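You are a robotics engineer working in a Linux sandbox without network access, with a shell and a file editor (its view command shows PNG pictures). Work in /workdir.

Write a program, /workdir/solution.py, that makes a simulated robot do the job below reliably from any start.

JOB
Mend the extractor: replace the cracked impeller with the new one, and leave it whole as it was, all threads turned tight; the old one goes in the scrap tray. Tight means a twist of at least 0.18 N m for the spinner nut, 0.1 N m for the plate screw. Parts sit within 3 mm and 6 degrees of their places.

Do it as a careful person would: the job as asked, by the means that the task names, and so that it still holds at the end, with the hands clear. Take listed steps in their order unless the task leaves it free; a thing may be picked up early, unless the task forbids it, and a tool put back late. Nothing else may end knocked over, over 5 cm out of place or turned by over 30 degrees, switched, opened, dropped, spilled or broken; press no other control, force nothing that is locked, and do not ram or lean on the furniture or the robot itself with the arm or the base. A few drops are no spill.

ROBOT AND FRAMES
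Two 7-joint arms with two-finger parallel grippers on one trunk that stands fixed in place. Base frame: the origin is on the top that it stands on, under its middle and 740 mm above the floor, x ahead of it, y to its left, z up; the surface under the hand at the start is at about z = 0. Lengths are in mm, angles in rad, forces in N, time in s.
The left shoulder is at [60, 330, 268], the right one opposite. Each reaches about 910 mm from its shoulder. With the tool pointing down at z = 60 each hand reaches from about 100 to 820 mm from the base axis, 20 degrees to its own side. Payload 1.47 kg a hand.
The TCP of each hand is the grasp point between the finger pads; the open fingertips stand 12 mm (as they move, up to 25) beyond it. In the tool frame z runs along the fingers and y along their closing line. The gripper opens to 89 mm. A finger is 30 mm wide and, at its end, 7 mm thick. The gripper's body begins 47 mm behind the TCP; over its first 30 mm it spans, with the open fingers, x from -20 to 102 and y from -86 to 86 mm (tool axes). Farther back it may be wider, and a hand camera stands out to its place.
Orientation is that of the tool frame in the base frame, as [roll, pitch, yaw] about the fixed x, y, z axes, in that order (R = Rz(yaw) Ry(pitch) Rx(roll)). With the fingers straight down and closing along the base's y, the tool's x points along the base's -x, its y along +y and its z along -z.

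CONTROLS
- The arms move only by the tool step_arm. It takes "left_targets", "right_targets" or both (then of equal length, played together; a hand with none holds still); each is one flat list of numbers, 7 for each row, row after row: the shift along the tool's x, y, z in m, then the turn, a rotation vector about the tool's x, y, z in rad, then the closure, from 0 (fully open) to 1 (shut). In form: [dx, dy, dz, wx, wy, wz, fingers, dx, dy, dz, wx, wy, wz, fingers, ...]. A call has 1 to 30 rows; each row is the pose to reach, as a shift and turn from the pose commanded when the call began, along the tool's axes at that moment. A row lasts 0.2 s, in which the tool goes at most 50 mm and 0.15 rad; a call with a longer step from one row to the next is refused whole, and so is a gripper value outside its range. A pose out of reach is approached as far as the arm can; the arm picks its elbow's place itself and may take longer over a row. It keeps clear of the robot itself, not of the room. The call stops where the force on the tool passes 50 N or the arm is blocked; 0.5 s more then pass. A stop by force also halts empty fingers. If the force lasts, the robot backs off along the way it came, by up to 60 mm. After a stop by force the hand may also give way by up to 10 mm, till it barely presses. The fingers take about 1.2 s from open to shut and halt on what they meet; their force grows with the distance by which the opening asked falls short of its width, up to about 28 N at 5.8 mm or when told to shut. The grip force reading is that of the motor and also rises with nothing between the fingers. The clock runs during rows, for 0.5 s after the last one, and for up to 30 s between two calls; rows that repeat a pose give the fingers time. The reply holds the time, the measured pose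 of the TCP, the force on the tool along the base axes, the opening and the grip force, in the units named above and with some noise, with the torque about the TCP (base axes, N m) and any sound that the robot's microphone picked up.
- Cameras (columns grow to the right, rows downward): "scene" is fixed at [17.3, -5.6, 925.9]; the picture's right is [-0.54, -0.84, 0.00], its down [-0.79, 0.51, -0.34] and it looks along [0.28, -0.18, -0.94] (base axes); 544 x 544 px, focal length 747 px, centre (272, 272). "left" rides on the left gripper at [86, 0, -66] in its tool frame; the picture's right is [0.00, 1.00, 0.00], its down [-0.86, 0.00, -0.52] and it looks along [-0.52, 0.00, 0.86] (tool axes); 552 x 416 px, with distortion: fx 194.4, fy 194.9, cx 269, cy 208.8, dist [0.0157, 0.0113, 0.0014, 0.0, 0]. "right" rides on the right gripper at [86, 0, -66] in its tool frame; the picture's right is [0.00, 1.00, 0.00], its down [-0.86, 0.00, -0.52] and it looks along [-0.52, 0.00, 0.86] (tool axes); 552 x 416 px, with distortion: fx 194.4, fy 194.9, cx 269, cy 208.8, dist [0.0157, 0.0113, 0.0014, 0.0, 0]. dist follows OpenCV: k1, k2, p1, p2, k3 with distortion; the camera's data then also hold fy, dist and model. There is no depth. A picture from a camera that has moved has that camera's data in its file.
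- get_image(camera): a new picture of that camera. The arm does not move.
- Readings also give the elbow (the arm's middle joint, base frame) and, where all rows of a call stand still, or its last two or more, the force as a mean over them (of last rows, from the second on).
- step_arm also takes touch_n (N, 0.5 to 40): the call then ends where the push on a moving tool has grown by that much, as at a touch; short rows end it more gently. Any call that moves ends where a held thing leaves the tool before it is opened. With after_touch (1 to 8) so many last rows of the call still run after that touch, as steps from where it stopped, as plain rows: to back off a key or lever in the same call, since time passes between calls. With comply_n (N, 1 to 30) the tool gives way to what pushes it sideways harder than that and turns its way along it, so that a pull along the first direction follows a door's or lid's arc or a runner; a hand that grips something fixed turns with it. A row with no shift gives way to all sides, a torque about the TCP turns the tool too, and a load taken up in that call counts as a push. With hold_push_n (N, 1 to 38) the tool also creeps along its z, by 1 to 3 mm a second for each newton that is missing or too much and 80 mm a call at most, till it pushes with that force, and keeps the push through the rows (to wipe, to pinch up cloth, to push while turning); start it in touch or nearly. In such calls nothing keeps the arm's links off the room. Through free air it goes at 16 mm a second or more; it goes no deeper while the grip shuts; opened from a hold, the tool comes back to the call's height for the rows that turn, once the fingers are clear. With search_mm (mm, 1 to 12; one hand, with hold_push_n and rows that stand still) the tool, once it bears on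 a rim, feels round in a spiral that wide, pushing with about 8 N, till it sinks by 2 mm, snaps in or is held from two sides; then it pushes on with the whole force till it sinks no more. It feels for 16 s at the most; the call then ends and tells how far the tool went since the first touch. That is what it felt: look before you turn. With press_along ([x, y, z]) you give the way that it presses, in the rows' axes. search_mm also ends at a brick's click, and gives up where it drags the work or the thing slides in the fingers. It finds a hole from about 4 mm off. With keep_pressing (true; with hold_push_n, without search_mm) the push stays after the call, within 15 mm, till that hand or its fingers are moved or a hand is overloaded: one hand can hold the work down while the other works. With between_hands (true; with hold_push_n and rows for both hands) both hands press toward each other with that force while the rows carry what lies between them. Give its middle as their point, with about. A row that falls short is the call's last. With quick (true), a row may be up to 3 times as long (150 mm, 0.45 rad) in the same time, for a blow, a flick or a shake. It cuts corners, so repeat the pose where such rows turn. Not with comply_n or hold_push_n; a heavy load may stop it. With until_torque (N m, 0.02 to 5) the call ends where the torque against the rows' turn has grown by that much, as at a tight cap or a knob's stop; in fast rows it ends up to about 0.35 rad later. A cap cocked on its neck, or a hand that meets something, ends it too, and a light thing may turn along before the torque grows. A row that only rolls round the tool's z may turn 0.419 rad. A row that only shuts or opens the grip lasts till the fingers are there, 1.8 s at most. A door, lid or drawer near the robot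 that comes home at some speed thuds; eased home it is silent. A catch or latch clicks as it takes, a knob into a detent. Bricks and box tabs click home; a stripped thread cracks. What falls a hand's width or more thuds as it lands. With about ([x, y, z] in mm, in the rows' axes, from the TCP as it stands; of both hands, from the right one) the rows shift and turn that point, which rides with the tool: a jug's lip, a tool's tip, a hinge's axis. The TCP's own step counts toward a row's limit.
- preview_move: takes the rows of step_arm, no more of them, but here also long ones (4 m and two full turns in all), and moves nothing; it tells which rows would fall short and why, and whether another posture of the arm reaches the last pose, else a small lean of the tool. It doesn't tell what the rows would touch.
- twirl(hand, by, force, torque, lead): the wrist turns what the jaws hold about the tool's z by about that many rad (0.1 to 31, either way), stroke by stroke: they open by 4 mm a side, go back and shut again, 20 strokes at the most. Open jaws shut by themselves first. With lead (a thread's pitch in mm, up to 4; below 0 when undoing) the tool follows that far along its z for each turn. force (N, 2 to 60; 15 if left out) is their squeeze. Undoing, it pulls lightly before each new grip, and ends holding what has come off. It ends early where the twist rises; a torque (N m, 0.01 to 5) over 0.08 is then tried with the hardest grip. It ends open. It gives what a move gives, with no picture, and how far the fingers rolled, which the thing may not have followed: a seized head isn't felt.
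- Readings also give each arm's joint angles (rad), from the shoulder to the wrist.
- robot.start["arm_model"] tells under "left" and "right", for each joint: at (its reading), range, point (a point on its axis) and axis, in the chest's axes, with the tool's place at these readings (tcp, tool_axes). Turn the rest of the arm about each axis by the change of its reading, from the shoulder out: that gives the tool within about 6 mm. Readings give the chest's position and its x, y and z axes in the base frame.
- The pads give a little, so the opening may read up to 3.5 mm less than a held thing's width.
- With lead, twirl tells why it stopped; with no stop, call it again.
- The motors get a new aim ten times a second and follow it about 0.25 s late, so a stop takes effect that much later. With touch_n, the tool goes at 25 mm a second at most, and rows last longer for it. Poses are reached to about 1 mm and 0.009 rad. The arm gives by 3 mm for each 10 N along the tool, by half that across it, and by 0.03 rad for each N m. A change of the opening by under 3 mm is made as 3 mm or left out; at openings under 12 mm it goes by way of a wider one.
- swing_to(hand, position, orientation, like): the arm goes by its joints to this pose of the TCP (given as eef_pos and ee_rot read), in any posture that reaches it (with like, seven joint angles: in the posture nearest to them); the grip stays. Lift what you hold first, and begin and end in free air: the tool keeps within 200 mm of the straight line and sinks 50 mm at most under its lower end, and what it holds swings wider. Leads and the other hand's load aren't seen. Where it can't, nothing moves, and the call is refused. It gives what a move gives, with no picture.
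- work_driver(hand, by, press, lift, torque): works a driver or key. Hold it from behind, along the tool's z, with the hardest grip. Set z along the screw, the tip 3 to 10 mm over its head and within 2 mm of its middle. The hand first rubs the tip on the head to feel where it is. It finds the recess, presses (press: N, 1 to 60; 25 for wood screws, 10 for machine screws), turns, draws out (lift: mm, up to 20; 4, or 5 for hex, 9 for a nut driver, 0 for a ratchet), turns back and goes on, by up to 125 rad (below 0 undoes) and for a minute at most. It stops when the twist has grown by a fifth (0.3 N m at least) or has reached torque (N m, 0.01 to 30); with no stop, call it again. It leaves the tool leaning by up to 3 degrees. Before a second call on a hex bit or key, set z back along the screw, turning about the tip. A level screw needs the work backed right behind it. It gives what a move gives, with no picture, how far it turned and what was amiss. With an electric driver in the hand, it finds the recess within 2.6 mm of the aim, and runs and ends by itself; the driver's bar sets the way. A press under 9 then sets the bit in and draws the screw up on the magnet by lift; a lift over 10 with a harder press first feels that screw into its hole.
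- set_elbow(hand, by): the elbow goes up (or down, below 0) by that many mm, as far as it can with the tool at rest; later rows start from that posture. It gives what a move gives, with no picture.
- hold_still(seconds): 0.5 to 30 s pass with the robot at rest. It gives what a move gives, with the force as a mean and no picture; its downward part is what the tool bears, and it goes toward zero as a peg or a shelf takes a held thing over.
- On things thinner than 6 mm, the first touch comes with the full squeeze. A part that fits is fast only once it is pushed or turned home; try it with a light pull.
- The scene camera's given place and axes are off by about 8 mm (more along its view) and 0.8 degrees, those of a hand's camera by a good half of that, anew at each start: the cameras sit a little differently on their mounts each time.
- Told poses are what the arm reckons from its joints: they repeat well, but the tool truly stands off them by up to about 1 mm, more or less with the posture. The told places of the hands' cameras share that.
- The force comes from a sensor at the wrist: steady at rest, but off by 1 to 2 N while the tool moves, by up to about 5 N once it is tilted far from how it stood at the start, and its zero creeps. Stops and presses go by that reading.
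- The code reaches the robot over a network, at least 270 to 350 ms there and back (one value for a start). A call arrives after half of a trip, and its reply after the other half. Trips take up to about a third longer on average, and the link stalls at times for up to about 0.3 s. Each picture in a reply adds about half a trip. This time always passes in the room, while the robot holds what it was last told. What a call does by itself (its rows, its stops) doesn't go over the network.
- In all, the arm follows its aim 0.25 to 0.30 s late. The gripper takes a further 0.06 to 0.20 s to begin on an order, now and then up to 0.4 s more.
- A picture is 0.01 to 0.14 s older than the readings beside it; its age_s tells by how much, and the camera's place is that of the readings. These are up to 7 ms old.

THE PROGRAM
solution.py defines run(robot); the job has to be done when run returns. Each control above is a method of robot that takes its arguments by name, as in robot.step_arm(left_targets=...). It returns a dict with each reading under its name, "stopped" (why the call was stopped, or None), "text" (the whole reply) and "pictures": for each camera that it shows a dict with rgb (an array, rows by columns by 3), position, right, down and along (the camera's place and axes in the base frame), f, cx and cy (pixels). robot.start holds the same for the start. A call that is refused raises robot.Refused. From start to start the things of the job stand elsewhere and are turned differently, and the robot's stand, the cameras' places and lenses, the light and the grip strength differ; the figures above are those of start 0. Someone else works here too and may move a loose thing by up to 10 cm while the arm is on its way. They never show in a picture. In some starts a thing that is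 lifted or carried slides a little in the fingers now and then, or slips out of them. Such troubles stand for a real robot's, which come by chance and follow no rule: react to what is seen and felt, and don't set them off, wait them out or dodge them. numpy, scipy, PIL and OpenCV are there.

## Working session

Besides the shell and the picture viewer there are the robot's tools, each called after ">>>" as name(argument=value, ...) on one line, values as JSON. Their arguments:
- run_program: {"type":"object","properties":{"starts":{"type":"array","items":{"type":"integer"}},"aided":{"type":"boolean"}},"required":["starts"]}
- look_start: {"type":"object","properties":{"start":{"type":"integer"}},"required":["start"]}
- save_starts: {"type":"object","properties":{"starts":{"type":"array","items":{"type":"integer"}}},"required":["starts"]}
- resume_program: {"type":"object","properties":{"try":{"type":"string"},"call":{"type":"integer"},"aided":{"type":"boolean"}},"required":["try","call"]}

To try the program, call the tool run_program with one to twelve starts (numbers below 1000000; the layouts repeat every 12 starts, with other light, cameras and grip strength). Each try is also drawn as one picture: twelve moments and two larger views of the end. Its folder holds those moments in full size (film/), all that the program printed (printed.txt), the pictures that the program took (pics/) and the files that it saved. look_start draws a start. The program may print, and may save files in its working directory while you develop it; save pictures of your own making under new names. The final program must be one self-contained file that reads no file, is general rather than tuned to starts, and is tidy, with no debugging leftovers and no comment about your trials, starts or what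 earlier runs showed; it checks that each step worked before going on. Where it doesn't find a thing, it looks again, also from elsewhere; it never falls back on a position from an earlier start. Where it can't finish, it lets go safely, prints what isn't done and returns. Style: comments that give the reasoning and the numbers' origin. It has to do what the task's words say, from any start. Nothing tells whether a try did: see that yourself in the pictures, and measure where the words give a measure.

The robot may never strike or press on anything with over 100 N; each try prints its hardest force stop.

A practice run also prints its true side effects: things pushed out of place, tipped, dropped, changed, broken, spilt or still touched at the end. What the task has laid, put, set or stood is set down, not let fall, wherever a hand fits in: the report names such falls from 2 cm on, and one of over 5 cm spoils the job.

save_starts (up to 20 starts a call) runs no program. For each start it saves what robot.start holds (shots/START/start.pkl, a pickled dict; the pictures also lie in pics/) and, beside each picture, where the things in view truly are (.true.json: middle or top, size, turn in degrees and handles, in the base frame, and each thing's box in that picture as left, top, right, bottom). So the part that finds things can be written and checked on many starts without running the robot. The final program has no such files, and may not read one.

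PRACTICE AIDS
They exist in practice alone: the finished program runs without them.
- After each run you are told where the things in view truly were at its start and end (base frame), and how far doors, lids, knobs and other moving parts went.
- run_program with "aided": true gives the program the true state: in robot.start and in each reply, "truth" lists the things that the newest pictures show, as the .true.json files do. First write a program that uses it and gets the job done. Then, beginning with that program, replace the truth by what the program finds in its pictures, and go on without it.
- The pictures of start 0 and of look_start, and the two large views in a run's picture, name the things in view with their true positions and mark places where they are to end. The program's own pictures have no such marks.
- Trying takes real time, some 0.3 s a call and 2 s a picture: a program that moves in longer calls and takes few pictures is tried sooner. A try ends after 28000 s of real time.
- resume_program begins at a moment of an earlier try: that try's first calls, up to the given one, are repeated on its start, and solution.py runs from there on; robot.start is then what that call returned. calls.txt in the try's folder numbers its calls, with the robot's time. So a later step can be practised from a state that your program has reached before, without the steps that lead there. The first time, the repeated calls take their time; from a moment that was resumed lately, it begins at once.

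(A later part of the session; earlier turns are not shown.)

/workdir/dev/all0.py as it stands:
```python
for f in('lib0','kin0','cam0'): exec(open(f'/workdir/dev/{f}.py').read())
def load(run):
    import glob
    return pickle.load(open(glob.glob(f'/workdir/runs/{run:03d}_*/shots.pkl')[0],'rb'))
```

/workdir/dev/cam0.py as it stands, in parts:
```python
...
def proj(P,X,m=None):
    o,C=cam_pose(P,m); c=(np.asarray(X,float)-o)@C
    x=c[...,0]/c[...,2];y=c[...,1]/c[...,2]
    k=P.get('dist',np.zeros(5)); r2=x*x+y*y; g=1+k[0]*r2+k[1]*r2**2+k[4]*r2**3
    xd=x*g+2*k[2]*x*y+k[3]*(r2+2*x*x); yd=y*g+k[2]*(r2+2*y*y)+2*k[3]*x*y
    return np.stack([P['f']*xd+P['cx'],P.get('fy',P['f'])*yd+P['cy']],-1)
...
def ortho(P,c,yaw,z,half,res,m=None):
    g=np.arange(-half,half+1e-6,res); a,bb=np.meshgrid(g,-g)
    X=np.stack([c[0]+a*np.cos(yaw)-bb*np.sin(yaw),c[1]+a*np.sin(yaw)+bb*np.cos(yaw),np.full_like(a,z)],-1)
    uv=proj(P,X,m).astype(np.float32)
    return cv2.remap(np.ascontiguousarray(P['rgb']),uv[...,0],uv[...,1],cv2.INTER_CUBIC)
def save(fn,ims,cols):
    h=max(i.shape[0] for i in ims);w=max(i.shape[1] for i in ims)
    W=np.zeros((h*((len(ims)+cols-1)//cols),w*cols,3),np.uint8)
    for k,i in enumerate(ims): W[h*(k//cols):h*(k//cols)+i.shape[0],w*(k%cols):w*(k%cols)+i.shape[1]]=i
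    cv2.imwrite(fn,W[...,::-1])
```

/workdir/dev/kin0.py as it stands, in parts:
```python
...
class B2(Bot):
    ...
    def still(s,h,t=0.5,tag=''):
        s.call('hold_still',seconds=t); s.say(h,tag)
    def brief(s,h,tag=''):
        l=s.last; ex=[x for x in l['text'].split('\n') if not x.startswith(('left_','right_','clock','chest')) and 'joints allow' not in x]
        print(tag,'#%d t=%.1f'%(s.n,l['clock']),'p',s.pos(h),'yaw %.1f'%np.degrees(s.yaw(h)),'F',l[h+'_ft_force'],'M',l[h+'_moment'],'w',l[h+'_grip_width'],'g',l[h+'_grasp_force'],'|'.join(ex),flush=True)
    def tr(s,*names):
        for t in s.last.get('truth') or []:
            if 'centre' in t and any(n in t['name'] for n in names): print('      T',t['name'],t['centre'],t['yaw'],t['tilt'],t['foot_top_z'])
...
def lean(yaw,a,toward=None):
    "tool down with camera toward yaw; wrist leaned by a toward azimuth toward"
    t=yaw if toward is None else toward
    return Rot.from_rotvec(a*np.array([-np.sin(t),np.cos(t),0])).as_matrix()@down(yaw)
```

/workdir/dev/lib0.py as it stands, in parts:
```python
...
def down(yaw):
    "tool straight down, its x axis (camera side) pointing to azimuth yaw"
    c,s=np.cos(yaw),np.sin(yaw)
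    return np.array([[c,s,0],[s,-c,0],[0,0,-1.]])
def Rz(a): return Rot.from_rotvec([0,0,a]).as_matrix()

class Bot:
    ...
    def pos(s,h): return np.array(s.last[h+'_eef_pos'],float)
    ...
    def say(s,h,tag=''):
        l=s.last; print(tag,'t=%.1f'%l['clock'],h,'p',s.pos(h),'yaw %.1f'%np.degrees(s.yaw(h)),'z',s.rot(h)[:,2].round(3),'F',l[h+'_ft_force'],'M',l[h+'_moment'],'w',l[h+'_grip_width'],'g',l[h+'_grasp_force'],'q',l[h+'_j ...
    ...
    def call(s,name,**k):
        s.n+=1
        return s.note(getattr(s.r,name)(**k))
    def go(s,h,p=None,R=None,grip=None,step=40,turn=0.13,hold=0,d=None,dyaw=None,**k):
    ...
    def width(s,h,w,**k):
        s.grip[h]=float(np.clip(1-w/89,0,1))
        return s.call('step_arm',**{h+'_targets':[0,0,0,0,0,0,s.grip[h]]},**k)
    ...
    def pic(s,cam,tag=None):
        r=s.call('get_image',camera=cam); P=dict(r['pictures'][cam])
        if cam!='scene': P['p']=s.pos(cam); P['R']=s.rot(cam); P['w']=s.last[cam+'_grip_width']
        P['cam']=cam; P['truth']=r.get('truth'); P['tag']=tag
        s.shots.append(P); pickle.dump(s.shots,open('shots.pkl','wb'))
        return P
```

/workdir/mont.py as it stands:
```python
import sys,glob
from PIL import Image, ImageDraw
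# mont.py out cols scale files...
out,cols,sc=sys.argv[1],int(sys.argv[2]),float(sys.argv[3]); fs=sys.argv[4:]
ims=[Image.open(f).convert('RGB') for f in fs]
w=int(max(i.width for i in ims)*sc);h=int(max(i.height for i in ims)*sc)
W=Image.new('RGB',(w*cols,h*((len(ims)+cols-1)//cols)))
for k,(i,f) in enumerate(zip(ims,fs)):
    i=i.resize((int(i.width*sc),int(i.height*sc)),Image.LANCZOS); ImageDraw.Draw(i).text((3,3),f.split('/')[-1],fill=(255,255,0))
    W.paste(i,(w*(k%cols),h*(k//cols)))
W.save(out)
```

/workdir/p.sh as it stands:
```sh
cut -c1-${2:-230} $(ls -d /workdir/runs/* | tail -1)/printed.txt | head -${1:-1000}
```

```bash
cd /workdir; d=$(ls -d runs/* | tail -1); echo $d; ./p.sh 3;  python3 mont.py v1.png 3 1.1 $(ls $d/pics/*right.png | tail -n 9)
```

```text
runs/009_start6
['stopped', 'text', 'clock', 'left_eef_pos', 'left_ee_rot', 'left_ft_force', 'left_moment', 'left_grip_width', 'left_grasp_force', 'left_joint angles', 'left_elbow', 'right_eef_pos', 'right_ee_rot', 'right_ft_force', 'right_moment
swing t=60.6 left p [329.6 450.4 300. ] yaw 22.8 z [-0.  0. -1.] F [0.0, 0.3, 0.0] M [-0.05, 0.0, -0.01] w 88.8 g 0.0 q [-0.426, -0.634, 0.005, 2.395, 0.002, 1.384, -0.024] stop None
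 t=64.0 right p [380.2 200.2 169.3] yaw -90.1 z [-0.01  0.   -1.  ] F [-0.1, 0.3, -1.2] M [-0.04, -0.02, -0.02] w 42.0 g 27.1 q [-1.489, -0.766, 2.22, 1.408, 0.621, 1.274, 2.255] stop None
```

View /workdir/v1.png

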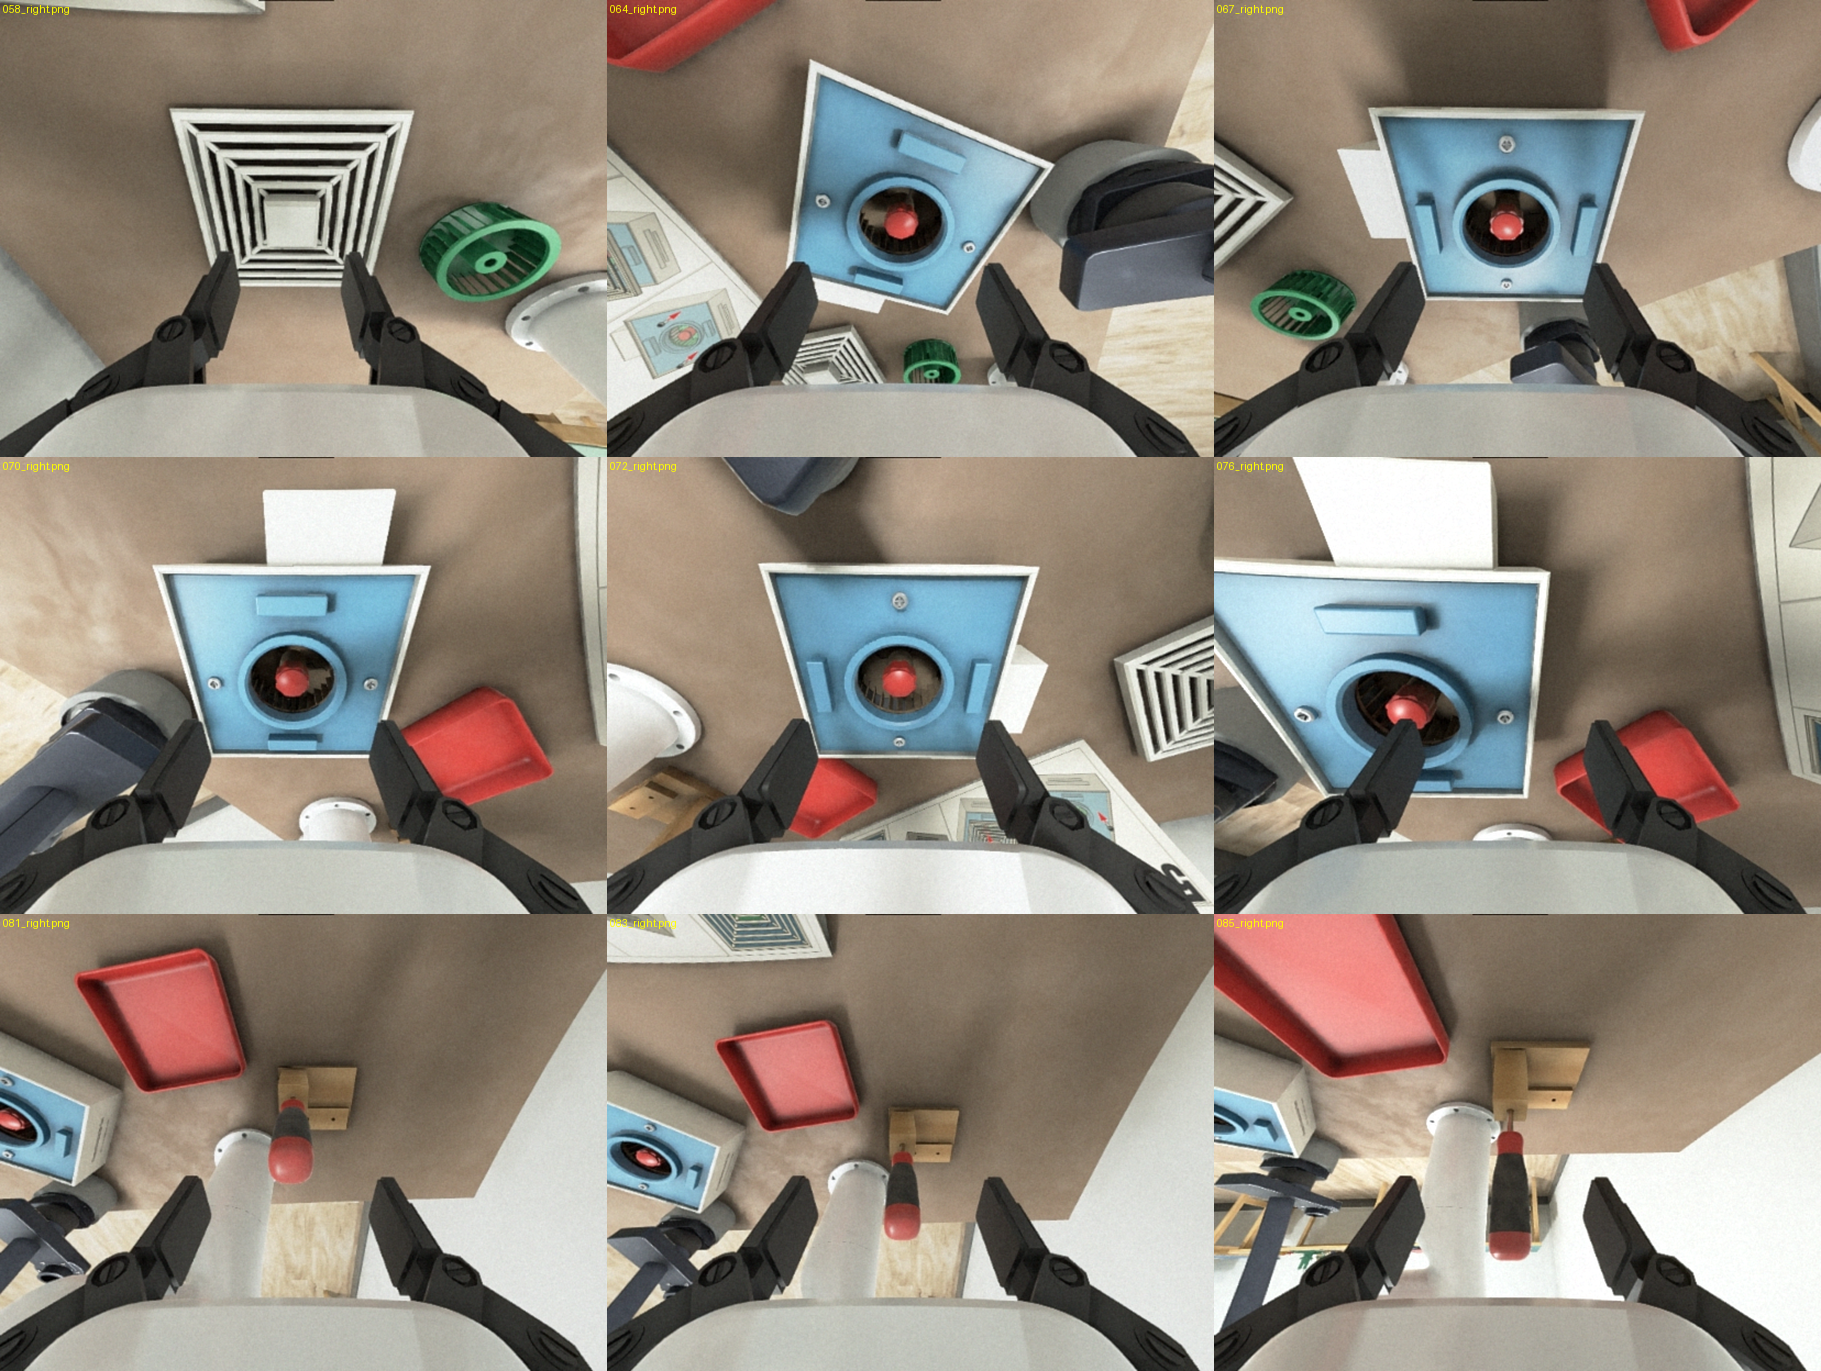

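```bash
cd /workdir; cat > dev/e6.py <<'E'
def run(robot):
    b=B2(robot)
    c=np.array([176.6,-47,0.]); Y=np.radians(-36); F=lambda x,y,z: c+Rz(Y)@[x,y,z]
    L,R='left','right'
    yd=np.radians(-3)
    d=np.array([197.6,-424.5,0])
    b.width(R,70); b.go(R,d+[0,0,250],down(yd)); b.go(R,d+[0,0,192],down(yd),step=10); b.brief(R); b.pic(R)
    b.width(R,0); b.brief(R,'grip'); b.still(R); b.pic(R); b.tr('driver')
    b.go(R,d=[0,0,30],step=5); b.brief(R); b.go(R,d=[0,0,80],step=10); b.brief(R); b.pic(R); b.tr('driver')
    print([t for t in b.last['truth'] if 'driver' in t['name']])
    b.go(R,[260,-300,302],down(np.radians(0)))
    s=F(61,0,0)
    b.go(R,s+[0,0,302],down(np.radians(54))); b.say(R)
    b.go(R,s+[0,0,248],down(np.radians(54))); b.say(R); b.pic(R); b.tr('driver','screw')
    b.go(R,s+[0,0,246],down(np.radians(54))); b.say(R)
    r=b.call('work_driver',hand=R,by=-6.3,press=10,lift=4,torque=1.0); b.brief(R,'wd'); b.say(R); b.pic(R); b.tr('driver','screw')
E
cat dev/lib0.py dev/kin0.py dev/e6.py > solution.py
```

```text
(no output)
```

```bash
cd /workdir; tail -3 runs/009_start6/calls.txt
```

```text
68 108.8 s get_image
69 110.5 s step_arm
70 111.7 s step_arm
```

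>>> resume_program(try="009_start6", call=70, aided=true)

```text
start 6: the program ran to its end; ended at 175 s after 17 calls; force stops 1, the hardest at 55 N; side effects: xf driver is still touched; picture: runs/010_start6/film.png
truly, at the start (base frame, mm): fan housing middle [185.0, -31.0, 31.0], turned -36.0 degrees; new impeller middle [210.0, 236.0, 17.0], turned -102.0 degrees; inlet plate middle [175.0, -45.0, 59.0], turned -36.0 degrees; plate screw middle [225.0, -81.0, 51.0], turned -36.0 degrees; fan grille middle [175.0, -45.0, 73.0], turned -36.0 degrees; cracked impeller middle [175.0, -45.0, 29.0], turned -36.0 degrees; scrap tray top [270.0, -271.0, 4.0], turned -83.0 degrees; cross screwdriver middle [198.0, -421.0, 114.0], turned -98.0 degrees; fan leaflet middle [495.0, -136.0, 133.0], turned -89.0 degrees; scrap tray middle [270.0, -271.0, 15.0], turned -83.0 degrees; screwdriver stand middle [170.0, -449.0, 43.0], turned -93.0 degrees
truly, at the end (base frame, mm): fan housing middle [187.0, -34.0, 31.0], turned -36.0 degrees; new impeller middle [210.0, 236.0, 17.0], turned -102.0 degrees; inlet plate middle [177.0, -48.0, 59.0], turned -36.0 degrees; spinner nut middle [177.0, -48.0, 52.0], turned -36.0 degrees; plate screw middle [128.0, -11.0, 51.0], turned -36.0 degrees; plate screw middle [226.0, -84.0, 51.0], turned -9.0 degrees; fan grille middle [380.0, 201.0, 16.0], turned 0.0 degrees; cracked impeller middle [177.0, -48.0, 29.0], turned -36.0 degrees; scrap tray top [270.0, -271.0, 4.0], turned -83.0 degrees; cross screwdriver middle [230.0, -80.0, 158.0], turned 85.0 degrees; scrap tray middle [270.0, -271.0, 15.0], turned -83.0 degrees; fan leaflet middle [495.0, -136.0, 133.0], turned -89.0 degrees; screwdriver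 stand middle [171.0, -453.0, 43.0], turned -95.0 degrees
 [12.0, 217.0]
      T screwdriver stand [170.0, -452.0, 43.0] -95.0 0 [0.0, 85.0]
 #8 t=122.2 p [ 197.7 -424.2  221.1] yaw -2.6 F [0.1, 0.0, -0.8] M [0.01, 0.0, 0.0] w 19.5 g 23.0 stopped in row 7 (right hand): the held thing left the tool; the commanded pose is now the measured one
 #9 t=124.8 p [ 197.8 -423.9  301.8] yaw -2.6 F [0.3, -0.2, -1.0] M [0.04, 0.03, 0.0] w 19.5 g 28.1 
      T cross screwdriver [200.0, -427.0, 197.0] -90.0 87 [94.0, 300.0]
      T screwdriver stand [171.0, -453.0, 43.0] -95.0 0 [0.0, 85.0]
[{'name': 'cross screwdriver', 'centre': [200.0, -427.0, 197.0], 'size': [204.0, 34.0, 31.0], 'yaw': -90.0, 'tilt': 87, 'foot_top_z': [94.0, 300.0], 'handles': [[200.0, -424.0, 254.0]]}, {'name': 'screwdriver stand', 'centre': [171.0, -453.0, 43.0], 'size': [110.0, 95.0, 85.0], 'yaw': -95.0, 'tilt': 0, 'foot_top_z': [0.0, 85.0]}]
 t=129.4 right p [225.8 -82.2 302.7] yaw 54.1 z [ 0. -0. -1.] F [0.0, 0.1, -0.7] M [-0.01, -0.01, 0.0] w 19.5 g 28.1 q [0.133, -0.798, 0.59, 2.356, 0.407, 1.497, -0.405] stop None
 t=130.6 right p [229.2 -80.1 262.9] yaw 53.8 z [ 0.01  0.01 -1.  ] F [-0.5, 0.3, 27.6] M [-0.05, 0.13, -0.05] w 19.5 g 28.4 q [0.136, -0.813, 0.635, 2.473, 0.459, 1.375, -0.419] stop None
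      T plate screw [127.0, -11.0, 51.0] -36.0 0 [42.0, 60.0]
      T plate screw [226.0, -83.0, 51.0] -36.0 0 [42.0, 60.0]
      T cross screwdriver [231.0, -83.0, 159.0] -71.0 87 [56.0, 262.0]
      T screwdriver stand [171.0, -453.0, 43.0] -95.0 0 [0.0, 85.0]
 t=132.3 right p [229.1 -78.8 262.6] yaw 53.9 z [ 0.01  0.01 -1.  ] F [-0.6, -0.2, 1.9] M [-0.09, 0.08, 0.0] w 19.5 g 27.9 q [0.145, -0.806, 0.634, 2.471, 0.456, 1.372, -0.414] stop stopped in row 1 (right hand): the force on the tool passed its limit at 55 N (the readings are from after the stop); the commanded pose is now the measured one
wd #16 t=174.4 p [230.9 -89.  261.6] yaw -160.6 F [0.3, 0.0, 0.0] M [0.03, -0.01, -0.01] w 19.5 g 27.5 stops so far: 1, the hardest at 55 N|turned: -5.009|stopped: the bit has left its recess
 t=174.4 right p [230.9 -89.  261.6] yaw -160.6 z [-0.05  0.03 -1.  ] F [0.3, 0.0, 0.0] M [0.03, -0.01, -0.01] w 19.5 g 27.5 q [1.693, -0.785, -0.597, 2.482, -0.367, 1.356, -2.157] stop the bit has left its recess
      T plate screw [128.0, -11.0, 51.0] -36.0 0 [42.0, 60.0]
      T plate screw [226.0, -84.0, 51.0] -9.0 0 [42.0, 60.0]
      T cross screwdriver [230.0, -80.0, 158.0] 85.0 83 [55.0, 262.0]
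      T screwdriver stand [171.0, -453.0, 43.0] -95.0 0 [0.0, 85.0]
```

```bash
cd /workdir; d=$(ls -d runs/* | tail -1); echo $d; ./p.sh 8;  python3 mont.py v1.png 3 1.1 $(ls $d/pics/*right.png | tail -n 5)
```

```text
runs/010_start6
 #3 t=116.1 p [ 198.4 -423.8  191.5] yaw -2.6 F [-0.3, 0.1, 0.0] M [-0.01, -0.05, 0.01] w 70.0 g 0.0 
grip #5 t=118.3 p [ 197.7 -423.2  191.9] yaw -2.6 F [0.2, -0.1, 0.5] M [-0.01, -0.01, 0.0] w 30.0 g 27.8 
 t=119.6 right p [ 197.7 -423.2  191.9] yaw -2.6 z [ 0.    0.01 -1.  ] F [0.0, 0.0, 0.5] M [-0.03, -0.01, 0.0] w 30.0 g 27.8 q [-0.407, -1.25, -0.157, 2.955, -0.145, 1.435, -0.391] stop None
      T cross screwdriver [199.0, -426.0, 114.0] -88.0 88 [12.0, 217.0]
      T screwdriver stand [170.0, -452.0, 43.0] -95.0 0 [0.0, 85.0]
 #8 t=122.2 p [ 197.7 -424.2  221.1] yaw -2.6 F [0.1, 0.0, -0.8] M [0.01, 0.0, 0.0] w 19.5 g 23.0 stopped in row 7 (right hand): the held thing left the tool; the commanded pose is now the measured one
 #9 t=124.8 p [ 197.8 -423.9  301.8] yaw -2.6 F [0.3, -0.2, -1.0] M [0.04, 0.03, 0.0] w 19.5 g 28.1 
      T cross screwdriver [200.0, -427.0, 197.0] -90.0 87 [94.0, 300.0]
```

View /workdir/v1.png

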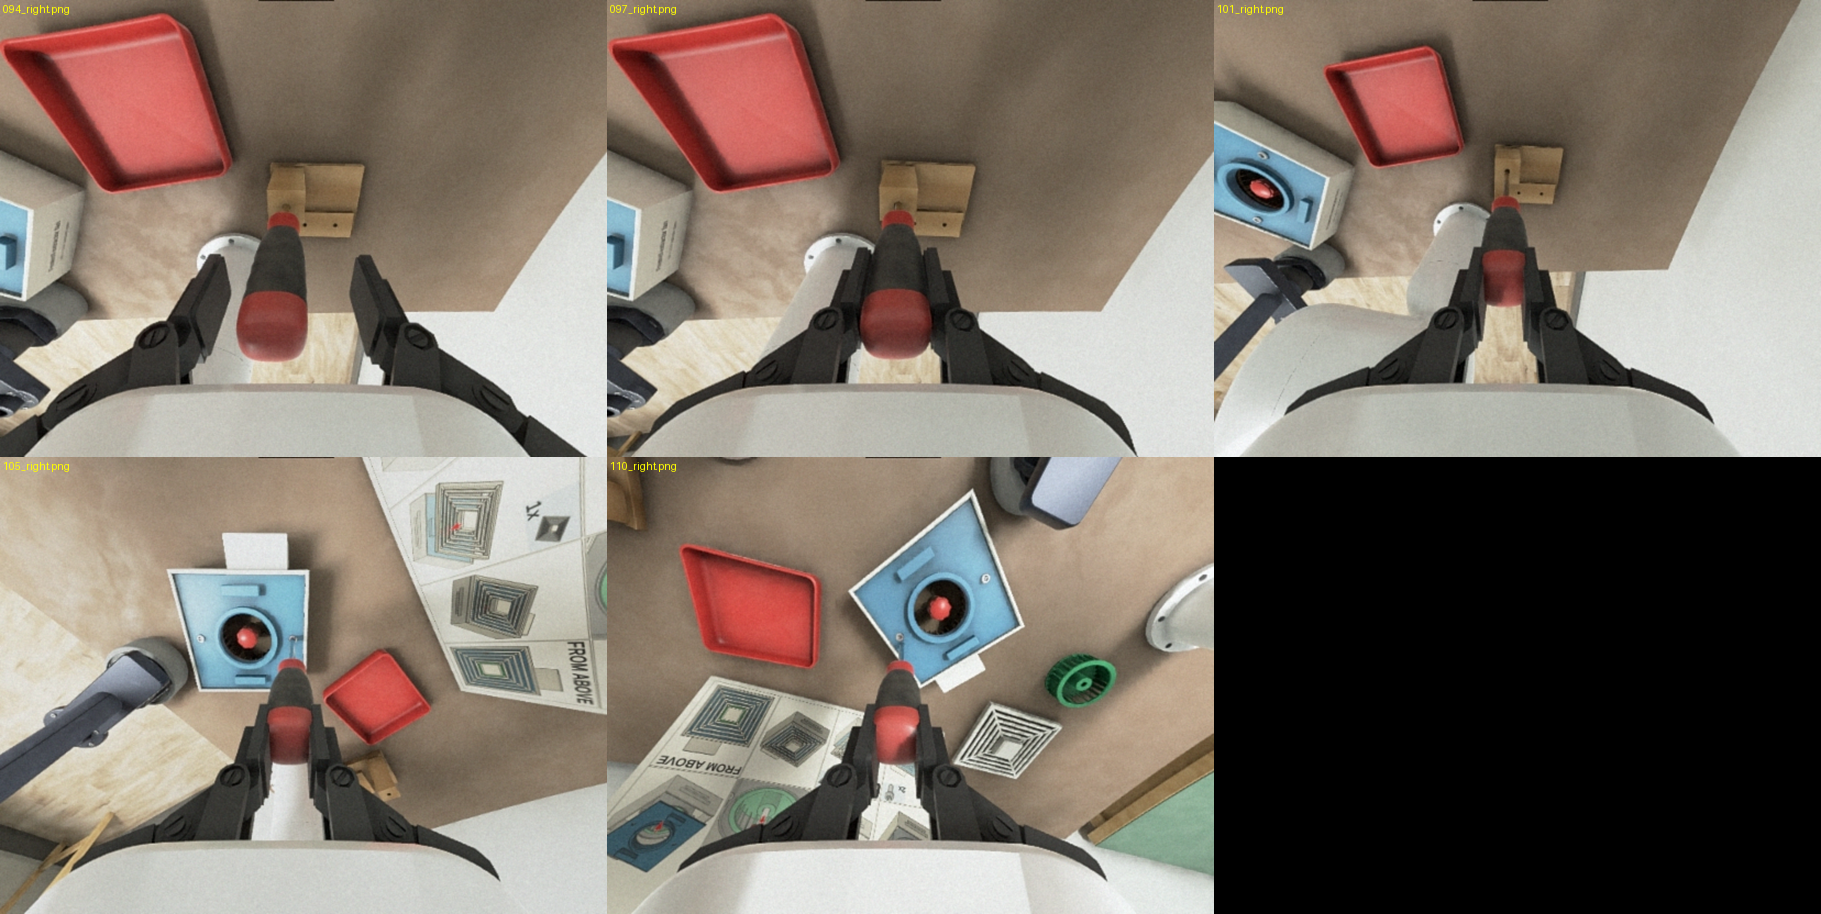

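```bash
cd /workdir; cat > dev/e6.py <<'E'
def run(robot):
    b=B2(robot)
    c=np.array([176.6,-47,0.]); Y=np.radians(-36); F=lambda x,y,z: c+Rz(Y)@[x,y,z]
    L,R='left','right'
    yd=np.radians(-3)
    d=np.array([198.5,-420,0])
    b.width(R,70); b.go(R,d+[0,0,250],down(yd))
    for z in (228,220,212,204,196,188,180):
        b.go(R,d+[0,0,z],down(yd),step=10); b.width(R,0); b.brief(R,'grip'); b.width(R,60)
    b.width(R,0); b.brief(R,'grip'); b.pic(R); b.tr('driver')
    for i in range(12):
        b.go(R,d=[0,0,3 if i<6 else 12],step=3,hold=2); b.brief(R)
    b.pic(R); b.tr('driver')
E
cat dev/lib0.py dev/kin0.py dev/e6.py > solution.py
```

```text
(no output)
```

>>> resume_program(try="009_start6", call=70, aided=true)

```text
start 6: the program ran to its end; ended at 171 s after 38 calls; force stops 0; side effects: xf driver is still touched; picture: runs/011_start6/film.png
truly, at the start (base frame, mm): fan housing middle [185.0, -31.0, 31.0], turned -36.0 degrees; new impeller middle [210.0, 236.0, 17.0], turned -102.0 degrees; inlet plate middle [175.0, -45.0, 59.0], turned -36.0 degrees; plate screw middle [225.0, -81.0, 51.0], turned -36.0 degrees; fan grille middle [175.0, -45.0, 73.0], turned -36.0 degrees; cracked impeller middle [175.0, -45.0, 29.0], turned -36.0 degrees; scrap tray top [270.0, -271.0, 4.0], turned -83.0 degrees; cross screwdriver middle [198.0, -421.0, 114.0], turned -98.0 degrees; fan leaflet middle [495.0, -136.0, 133.0], turned -89.0 degrees; scrap tray middle [270.0, -271.0, 15.0], turned -83.0 degrees; screwdriver stand middle [170.0, -449.0, 43.0], turned -93.0 degrees
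truly, at the end (base frame, mm): fan housing middle [187.0, -33.0, 31.0], turned -36.0 degrees; new impeller middle [210.0, 236.0, 17.0], turned -102.0 degrees; inlet plate middle [177.0, -47.0, 59.0], turned -36.0 degrees; spinner nut middle [177.0, -47.0, 52.0], turned -36.0 degrees; plate screw middle [127.0, -11.0, 51.0], turned -36.0 degrees; plate screw middle [226.0, -83.0, 51.0], turned -36.0 degrees; fan grille middle [380.0, 201.0, 16.0], turned 0.0 degrees; cracked impeller middle [177.0, -47.0, 29.0], turned -36.0 degrees; scrap tray top [270.0, -271.0, 4.0], turned -83.0 degrees; cross screwdriver middle [199.0, -423.0, 204.0], turned -97.0 degrees; screwdriver stand middle [170.0, -449.0, 43.0], turned -94.0 degrees; scrap tray middle [270.0, -271.0, 15.0], turned -83.0 degrees; fan leaflet middle [495.0, -136.0, 133.0], turned -89.0 degrees
grip #4 t=117.3 p [ 198.9 -420.2  228.3] yaw -2.7 F [-0.2, 0.5, 0.2] M [-0.07, -0.03, -0.01] w 19.5 g 27.8 
grip #7 t=122.3 p [ 198.1 -419.7  220. ] yaw -3.2 F [-0.3, 0.3, 0.0] M [-0.01, -0.06, 0.0] w 19.5 g 28.1 
grip #10 t=126.7 p [ 198.7 -419.9  212. ] yaw -2.6 F [0.2, 0.7, 0.3] M [-0.04, 0.02, 0.0] w 30.0 g 27.3 
grip #13 t=131.2 p [ 198.2 -419.7  204.5] yaw -3.1 F [0.1, 0.2, 0.4] M [-0.02, 0.0, 0.0] w 30.0 g 28.1 
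grip #16 t=135.6 p [ 198.8 -420.4  195.8] yaw -3.1 F [0.0, 0.7, 0.7] M [-0.02, -0.02, 0.01] w 30.0 g 28.5 
grip #19 t=140.0 p [ 198.9 -420.5  188.6] yaw -3.1 F [-0.1, 0.4, 0.6] M [-0.01, -0.04, 0.0] w 30.0 g 28.8 
grip #22 t=144.4 p [ 197.6 -419.9  179.8] yaw -2.9 F [0.0, 0.1, 0.3] M [0.01, 0.0, 0.0] w 29.5 g 27.9 
grip #24 t=147.8 p [ 197.7 -419.9  179.8] yaw -2.9 F [-0.1, 0.2, 0.5] M [0.0, -0.03, 0.0] w 29.5 g 27.5 
      T cross screwdriver [198.0, -423.0, 114.0] -97.0 87 [12.0, 217.0]
      T screwdriver stand [170.0, -449.0, 43.0] -94.0 0 [0.0, 85.0]
 #26 t=149.9 p [ 197.7 -419.7  182.5] yaw -2.9 F [-0.1, 0.4, -0.8] M [-0.05, -0.03, 0.0] w 29.5 g 27.9 
 #27 t=151.5 p [ 197.6 -419.6  185.2] yaw -2.9 F [-0.2, 0.1, -0.8] M [-0.01, -0.04, -0.01] w 29.5 g 28.1 
 #28 t=153.1 p [ 197.6 -419.6  188.6] yaw -2.9 F [0.0, 0.1, -0.7] M [-0.01, 0.0, 0.0] w 29.5 g 28.0 
 #29 t=154.7 p [ 197.7 -419.7  191.7] yaw -2.9 F [-0.1, 0.1, -0.8] M [-0.02, -0.02, -0.01] w 29.5 g 28.0 
 #30 t=156.3 p [ 198.2 -419.9  194.5] yaw -2.9 F [-0.1, 0.3, -0.8] M [-0.03, -0.04, 0.0] w 29.5 g 27.7 
 #31 t=157.9 p [ 198.  -419.9  197.5] yaw -2.9 F [0.1, 0.1, -0.7] M [-0.01, 0.01, 0.01] w 29.5 g 28.1 
 #32 t=160.1 p [ 198.2 -420.1  209.5] yaw -2.9 F [0.2, -0.2, -0.7] M [0.04, 0.03, 0.0] w 29.5 g 28.2 
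 #33 t=162.3 p [ 198.2 -419.7  221.3] yaw -2.9 F [-0.1, 0.1, -0.5] M [-0.02, -0.02, 0.0] w 29.5 g 27.8 
 #34 t=164.5 p [ 197.8 -419.4  233.3] yaw -2.9 F [-0.1, 0.1, -0.8] M [-0.01, -0.01, 0.0] w 29.5 g 27.8 
 #35 t=166.7 p [ 198.3 -419.5  245.2] yaw -2.9 F [0.2, 0.0, -0.7] M [0.0, 0.02, -0.01] w 29.5 g 28.3 
 #36 t=168.7 p [ 197.8 -419.3  257.4] yaw -2.9 F [0.1, -0.3, -0.7] M [0.04, 0.0, 0.0] w 29.5 g 27.9 
 #37 t=170.9 p [ 197.6 -419.3  269. ] yaw -2.9 F [0.6, 0.2, -0.6] M [-0.02, 0.08, -0.01] w 29.5 g 27.9 
      T cross screwdriver [199.0, -423.0, 204.0] -97.0 87 [101.0, 306.0]
      T screwdriver stand [170.0, -449.0, 43.0] -94.0 0 [0.0, 85.0]
```

```bash
cd /workdir; cat > dev/e6.py <<'E'
def run(robot):
    b=B2(robot)
    c=np.array([176.6,-47,0.]); Y=np.radians(-36); F=lambda x,y,z: c+Rz(Y)@[x,y,z]
    L,R='left','right'
    yd=np.radians(-8)
    Rg=lean(yd,np.radians(3.1),np.radians(82)); tip=np.array([197.4,-426.4,12])
    LEN=172
    b.width(R,60); b.go(R,tip-Rg[:,2]*240,Rg); b.go(R,tip-Rg[:,2]*LEN,Rg,step=10); b.go(R,tip-Rg[:,2]*LEN,Rg); b.brief(R)
    b.width(R,0); b.brief(R,'grip'); b.pic(R); b.tr('driver')
    b.go(R,tip+[0,1.5,LEN+3],down(yd),step=2); b.brief(R); b.go(R,d=[0,0,110],step=10); b.brief(R); b.pic(R); b.tr('driver')
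    b.go(R,[260,-300,302],down(np.radians(0)))
    s=F(61,0,0)
    b.go(R,s+[0,0,302],down(np.radians(54))); b.say(R)
    b.go(R,s+[0,0,LEN+75],down(np.radians(54)),touch_n=5); b.go(R,s+[0,0,LEN+65],down(np.radians(54)),touch_n=3); b.say(R); b.pic(R); b.tr('driver','screw')
    for i in range(3):
        t=time.time()
        r=b.call('work_driver',hand=R,by=-25,press=10,lift=4,torque=1.0); b.brief(R,'wd'); b.say(R); print(time.time()-t); b.pic(R); b.tr('driver','screw')
        b.go(R,s+[0,0,b.pos(R)[2]+5],down(np.radians(54))); b.say(R)
E
cat dev/lib0.py dev/kin0.py dev/e6.py > solution.py
```

```text
(no output)
```

>>> resume_program(try="009_start6", call=70, aided=true)

```text
start 6: the program ran to its end; ended at 262 s after 23 calls; force stops 0; side effects: xf driver is still touched; picture: runs/012_start6/film.png
truly, at the start (base frame, mm): fan housing middle [185.0, -31.0, 31.0], turned -36.0 degrees; new impeller middle [210.0, 236.0, 17.0], turned -102.0 degrees; inlet plate middle [175.0, -45.0, 59.0], turned -36.0 degrees; plate screw middle [225.0, -81.0, 51.0], turned -36.0 degrees; fan grille middle [175.0, -45.0, 73.0], turned -36.0 degrees; cracked impeller middle [175.0, -45.0, 29.0], turned -36.0 degrees; scrap tray top [270.0, -271.0, 4.0], turned -83.0 degrees; cross screwdriver middle [198.0, -421.0, 114.0], turned -98.0 degrees; fan leaflet middle [495.0, -136.0, 133.0], turned -89.0 degrees; scrap tray middle [270.0, -271.0, 15.0], turned -83.0 degrees; screwdriver stand middle [170.0, -449.0, 43.0], turned -93.0 degrees
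truly, at the end (base frame, mm): fan housing middle [187.0, -33.0, 31.0], turned -36.0 degrees; new impeller middle [210.0, 236.0, 17.0], turned -102.0 degrees; inlet plate middle [177.0, -47.0, 59.0], turned -36.0 degrees; spinner nut middle [177.0, -47.0, 52.0], turned -36.0 degrees; plate screw middle [128.0, -11.0, 51.0], turned -36.0 degrees; plate screw middle [226.0, -83.0, 51.0], turned -33.0 degrees; fan grille middle [380.0, 201.0, 16.0], turned 0.0 degrees; cracked impeller middle [177.0, -47.0, 29.0], turned -36.0 degrees; scrap tray top [270.0, -271.0, 4.0], turned -83.0 degrees; cross screwdriver middle [228.0, -87.0, 163.0], turned -72.0 degrees; scrap tray middle [270.0, -271.0, 15.0], turned -83.0 degrees; fan leaflet middle [495.0, -136.0, 133.0], turned -89.0 degrees; screwdriver stand middle [169.0, -452.0, 43.0], turned -94.0 degrees
0] -94.0 0 [0.0, 85.0]
wd #15 t=172.5 p [219.1 -91.9 227.8] yaw -154.6 F [-0.1, -0.3, 0.5] M [-0.01, -0.04, 0.0] w 29.5 g 27.5 turned: -6.58|stopped: the bit has left its recess
 t=172.5 right p [219.1 -91.9 227.8] yaw -154.6 z [-0.01  0.   -1.  ] F [-0.1, -0.3, 0.5] M [-0.01, -0.04, 0.0] w 29.5 g 27.5 q [1.789, -0.841, -0.654, 2.583, -0.483, 1.316, -2.136] stop the bit has left its recess
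69.69080257415771
      T plate screw [128.0, -11.0, 51.0] -36.0 0 [42.0, 60.0]
      T plate screw [226.0, -83.0, 51.0] -33.0 0 [42.0, 60.0]
      T cross screwdriver [219.0, -88.0, 158.0] 85.0 87 [55.0, 262.0]
      T screwdriver stand [169.0, -452.0, 43.0] -94.0 0 [0.0, 85.0]
 t=177.9 right p [225.9 -82.6 232.5] yaw 53.8 z [ 0. -0. -1.] F [0.2, -0.1, -0.7] M [0.01, 0.0, -0.01] w 29.5 g 27.3 q [1.185, -0.618, -0.175, 2.569, -0.112, 1.185, 0.147] stop None
wd #18 t=194.8 p [225. -95. 228.] yaw -86.9 F [0.3, -0.4, -0.7] M [0.06, 0.03, 0.0] w 29.5 g 28.0 turned: -2.81|stopped: the bit has left its recess
 t=194.8 right p [225. -95. 228.] yaw -86.9 z [-0.01 -0.03 -1.  ] F [0.3, -0.4, -0.7] M [0.06, 0.03, 0.0] w 29.5 g 28.0 q [2.14, -1.079, -0.859, 2.524, -0.721, 1.546, -3.081] stop the bit has left its recess
39.032896518707275
      T plate screw [128.0, -11.0, 51.0] -36.0 0 [42.0, 60.0]
      T plate screw [226.0, -83.0, 51.0] -33.0 0 [42.0, 60.0]
      T cross screwdriver [221.0, -95.0, 159.0] 174.0 86 [56.0, 262.0]
      T screwdriver stand [169.0, -452.0, 43.0] -94.0 0 [0.0, 85.0]
 t=197.2 right p [224.3 -93.4 229.1] yaw -51.0 z [ 0.   -0.02 -1.  ] F [0.1, 0.0, -0.7] M [-0.01, 0.0, 0.0] w 29.5 g 27.7 q [3.06, -2.005, -0.641, 2.396, -1.114, 2.519, -3.06] stop None
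wd #21 t=260.4 p [218.5 -92.7 227.8] yaw 49.7 F [0.1, -0.1, 0.3] M [0.01, -0.02, 0.01] w 29.2 g 27.9 turned: 0.0|stopped: the bit has found no recess
 t=260.4 right p [218.5 -92.7 227.8] yaw 49.7 z [ 0.01  0.03 -1.  ] F [0.1, -0.1, 0.3] M [0.01, -0.02, 0.01] w 29.2 g 27.9 q [0.859, -0.693, 0.103, 2.641, 0.079, 1.157, 0.04] stop the bit has found no recess
124.96776723861694
      T plate screw [128.0, -11.0, 51.0] -36.0 0 [42.0, 60.0]
      T plate screw [226.0, -83.0, 51.0] -33.0 0 [42.0, 60.0]
      T cross screwdriver [221.0, -95.0, 158.0] -51.0 87 [56.0, 261.0]
      T screwdriver stand [169.0, -452.0, 43.0] -94.0 0 [0.0, 85.0]
 t=261.9 right p [226.  -83.  232.4] yaw 54.0 z [ 0. -0. -1.] F [0.1, -0.3, -0.6] M [0.04, 0.0, 0.01] w 29.2 g 28.3 q [0.867, -0.611, 0.096, 2.571, 0.058, 1.182, -0.017] stop None
```

```bash
cd /workdir; d=$(ls -d runs/* | tail -1); echo $d; ./p.sh 14
```

```text
runs/012_start6
 #4 t=117.3 p [ 198.9 -417.   183.3] yaw -7.9 F [0.0, -0.2, -0.1] M [0.04, -0.01, 0.0] w 60.0 g 0.0 
grip #5 t=119.1 p [ 199.  -417.   183.5] yaw -7.9 F [-0.1, 0.4, 0.6] M [0.12, -0.06, 0.0] w 30.8 g 27.2 
      T cross screwdriver [198.0, -421.0, 114.0] -100.0 86 [12.0, 217.0]
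      T screwdriver stand [170.0, -449.0, 43.0] -93.0 0 [0.0, 85.0]
 #7 t=121.4 p [ 197.1 -424.8  186.7] yaw -8.2 F [-0.2, 0.2, -0.5] M [-0.22, 0.04, -0.01] w 30.5 g 28.0 
 #8 t=124.6 p [ 198.2 -425.7  297.3] yaw -8.2 F [0.0, -0.1, -0.9] M [0.02, -0.02, 0.0] w 30.0 g 28.1 
      T cross screwdriver [198.0, -428.0, 228.0] -100.0 88 [125.0, 330.0]
      T screwdriver stand [169.0, -452.0, 43.0] -94.0 0 [0.0, 85.0]
 t=129.1 right p [225.5 -82.6 302. ] yaw 54.2 z [-0.  0. -1.] F [0.0, -0.2, -1.0] M [0.04, 0.0, 0.0] w 30.0 g 28.1 q [0.11, -0.812, 0.6, 2.36, 0.426, 1.504, -0.426] stop None
 t=133.4 right p [226.3 -82.9 236.9] yaw 53.6 z [-0.  0. -1.] F [-0.2, 0.0, -0.4] M [-0.01, -0.05, 0.0] w 30.0 g 27.7 q [0.136, -0.806, 0.672, 2.531, 0.483, 1.328, -0.424] stop None
      T plate screw [127.0, -11.0, 51.0] -36.0 0 [42.0, 60.0]
      T plate screw [226.0, -83.0, 51.0] -36.0 0 [42.0, 60.0]
      T cross screwdriver [228.0, -85.0, 167.0] -38.0 88 [65.0, 270.0]
      T screwdriver stand [169.0, -452.0, 43.0] -94.0 0 [0.0, 85.0]
```

```bash
cd /workdir; cat >> dev/all0.py <<'E'
def crop(P,uv,r,s=6):
    u,v=uv; M=np.array([[s,0,-(u-r)*s],[0,s,-(v-r)*s]],float)
    return cv2.warpAffine(np.ascontiguousarray(P['rgb']),M,(2*r*s,2*r*s),flags=cv2.INTER_CUBIC),M
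def mark(im,M,uv,col=(255,255,0),r=2):
    for p in np.array(uv).reshape(-1,2):
        q=M@[p[0],p[1],1]; cv2.circle(im,(int(round(q[0]*8)),int(round(q[1]*8))),r*8,col,-1,cv2.LINE_AA,3)
E
python3 - <<'E'
exec(open('/workdir/dev/all0.py').read())
ims=[]
for run,idx in((12,(0,1,2,3)),(11,(0,1))):
  S=load(run)
  for i in idx:
    P=S[i]; X=P['p']+np.outer([0,50,100,150,172],P['R'][:,2]); uv=proj(P,X)
    im,M=crop(P,(269,200),50,5); mark(im,M,uv); ims.append(im)
save('/workdir/v1.png',ims,3)
E
```

```text
(no output)
```

View /workdir/v1.png

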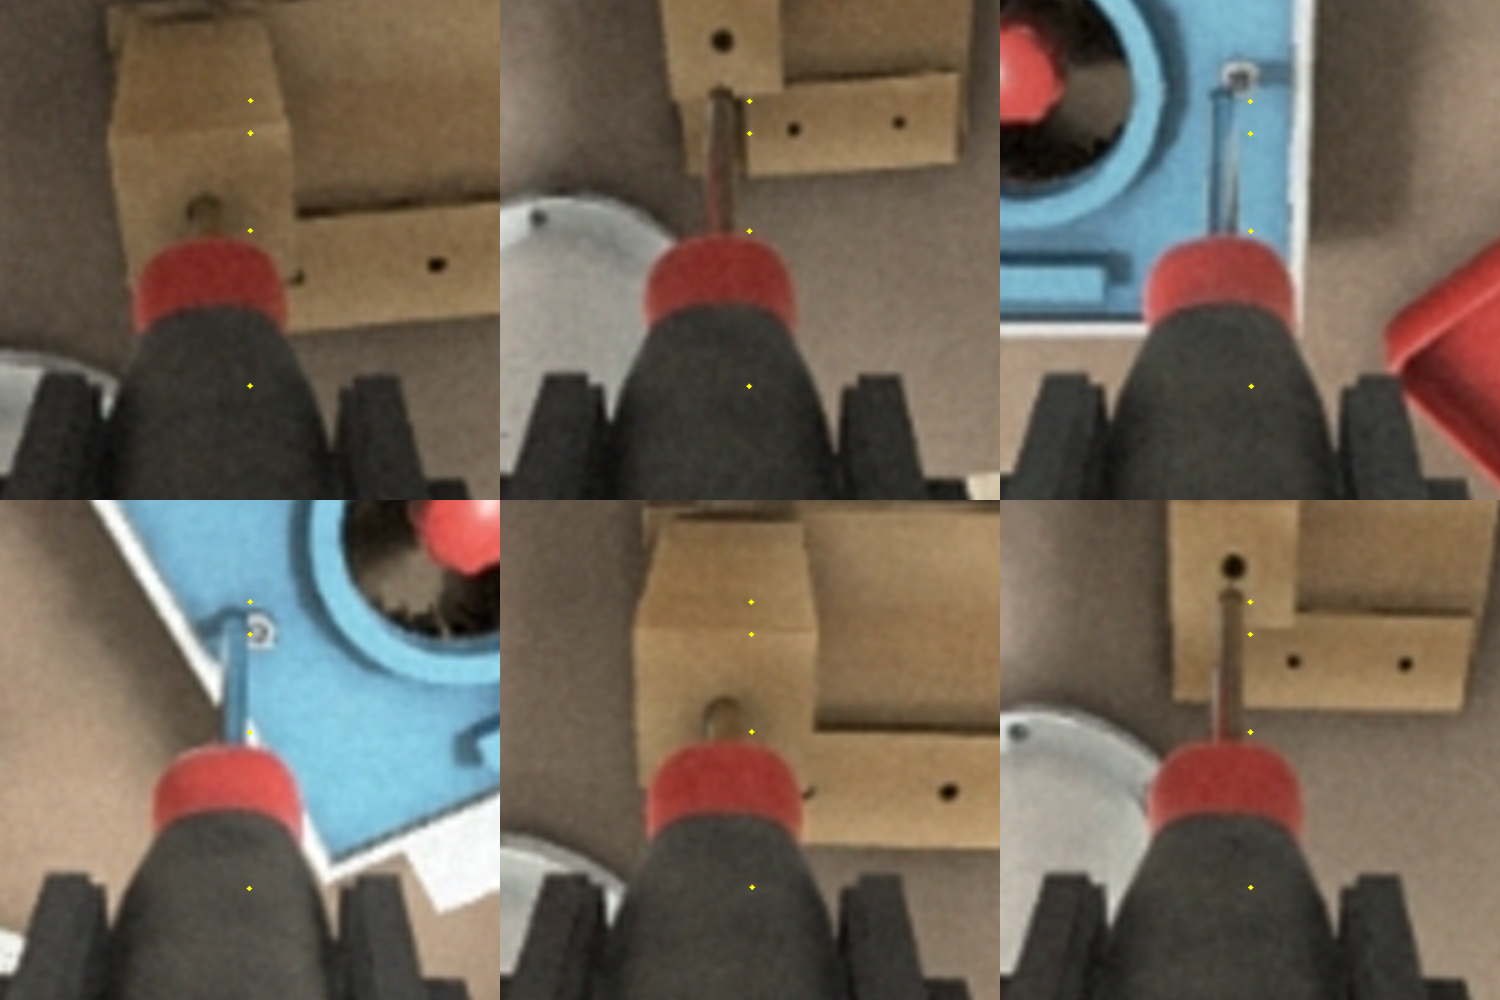

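```bash
cd /workdir; python3 - <<'E'
exec(open('/workdir/dev/all0.py').read())
S=load(9)
ims=[ortho(S[i],(176.6,-47),np.radians(-36),z,100,0.25) for i,z in ((2,62),(3,62),(4,62),(5,62))]
save('/workdir/v1.png',ims,2)
E
```

```text
(no output)
```

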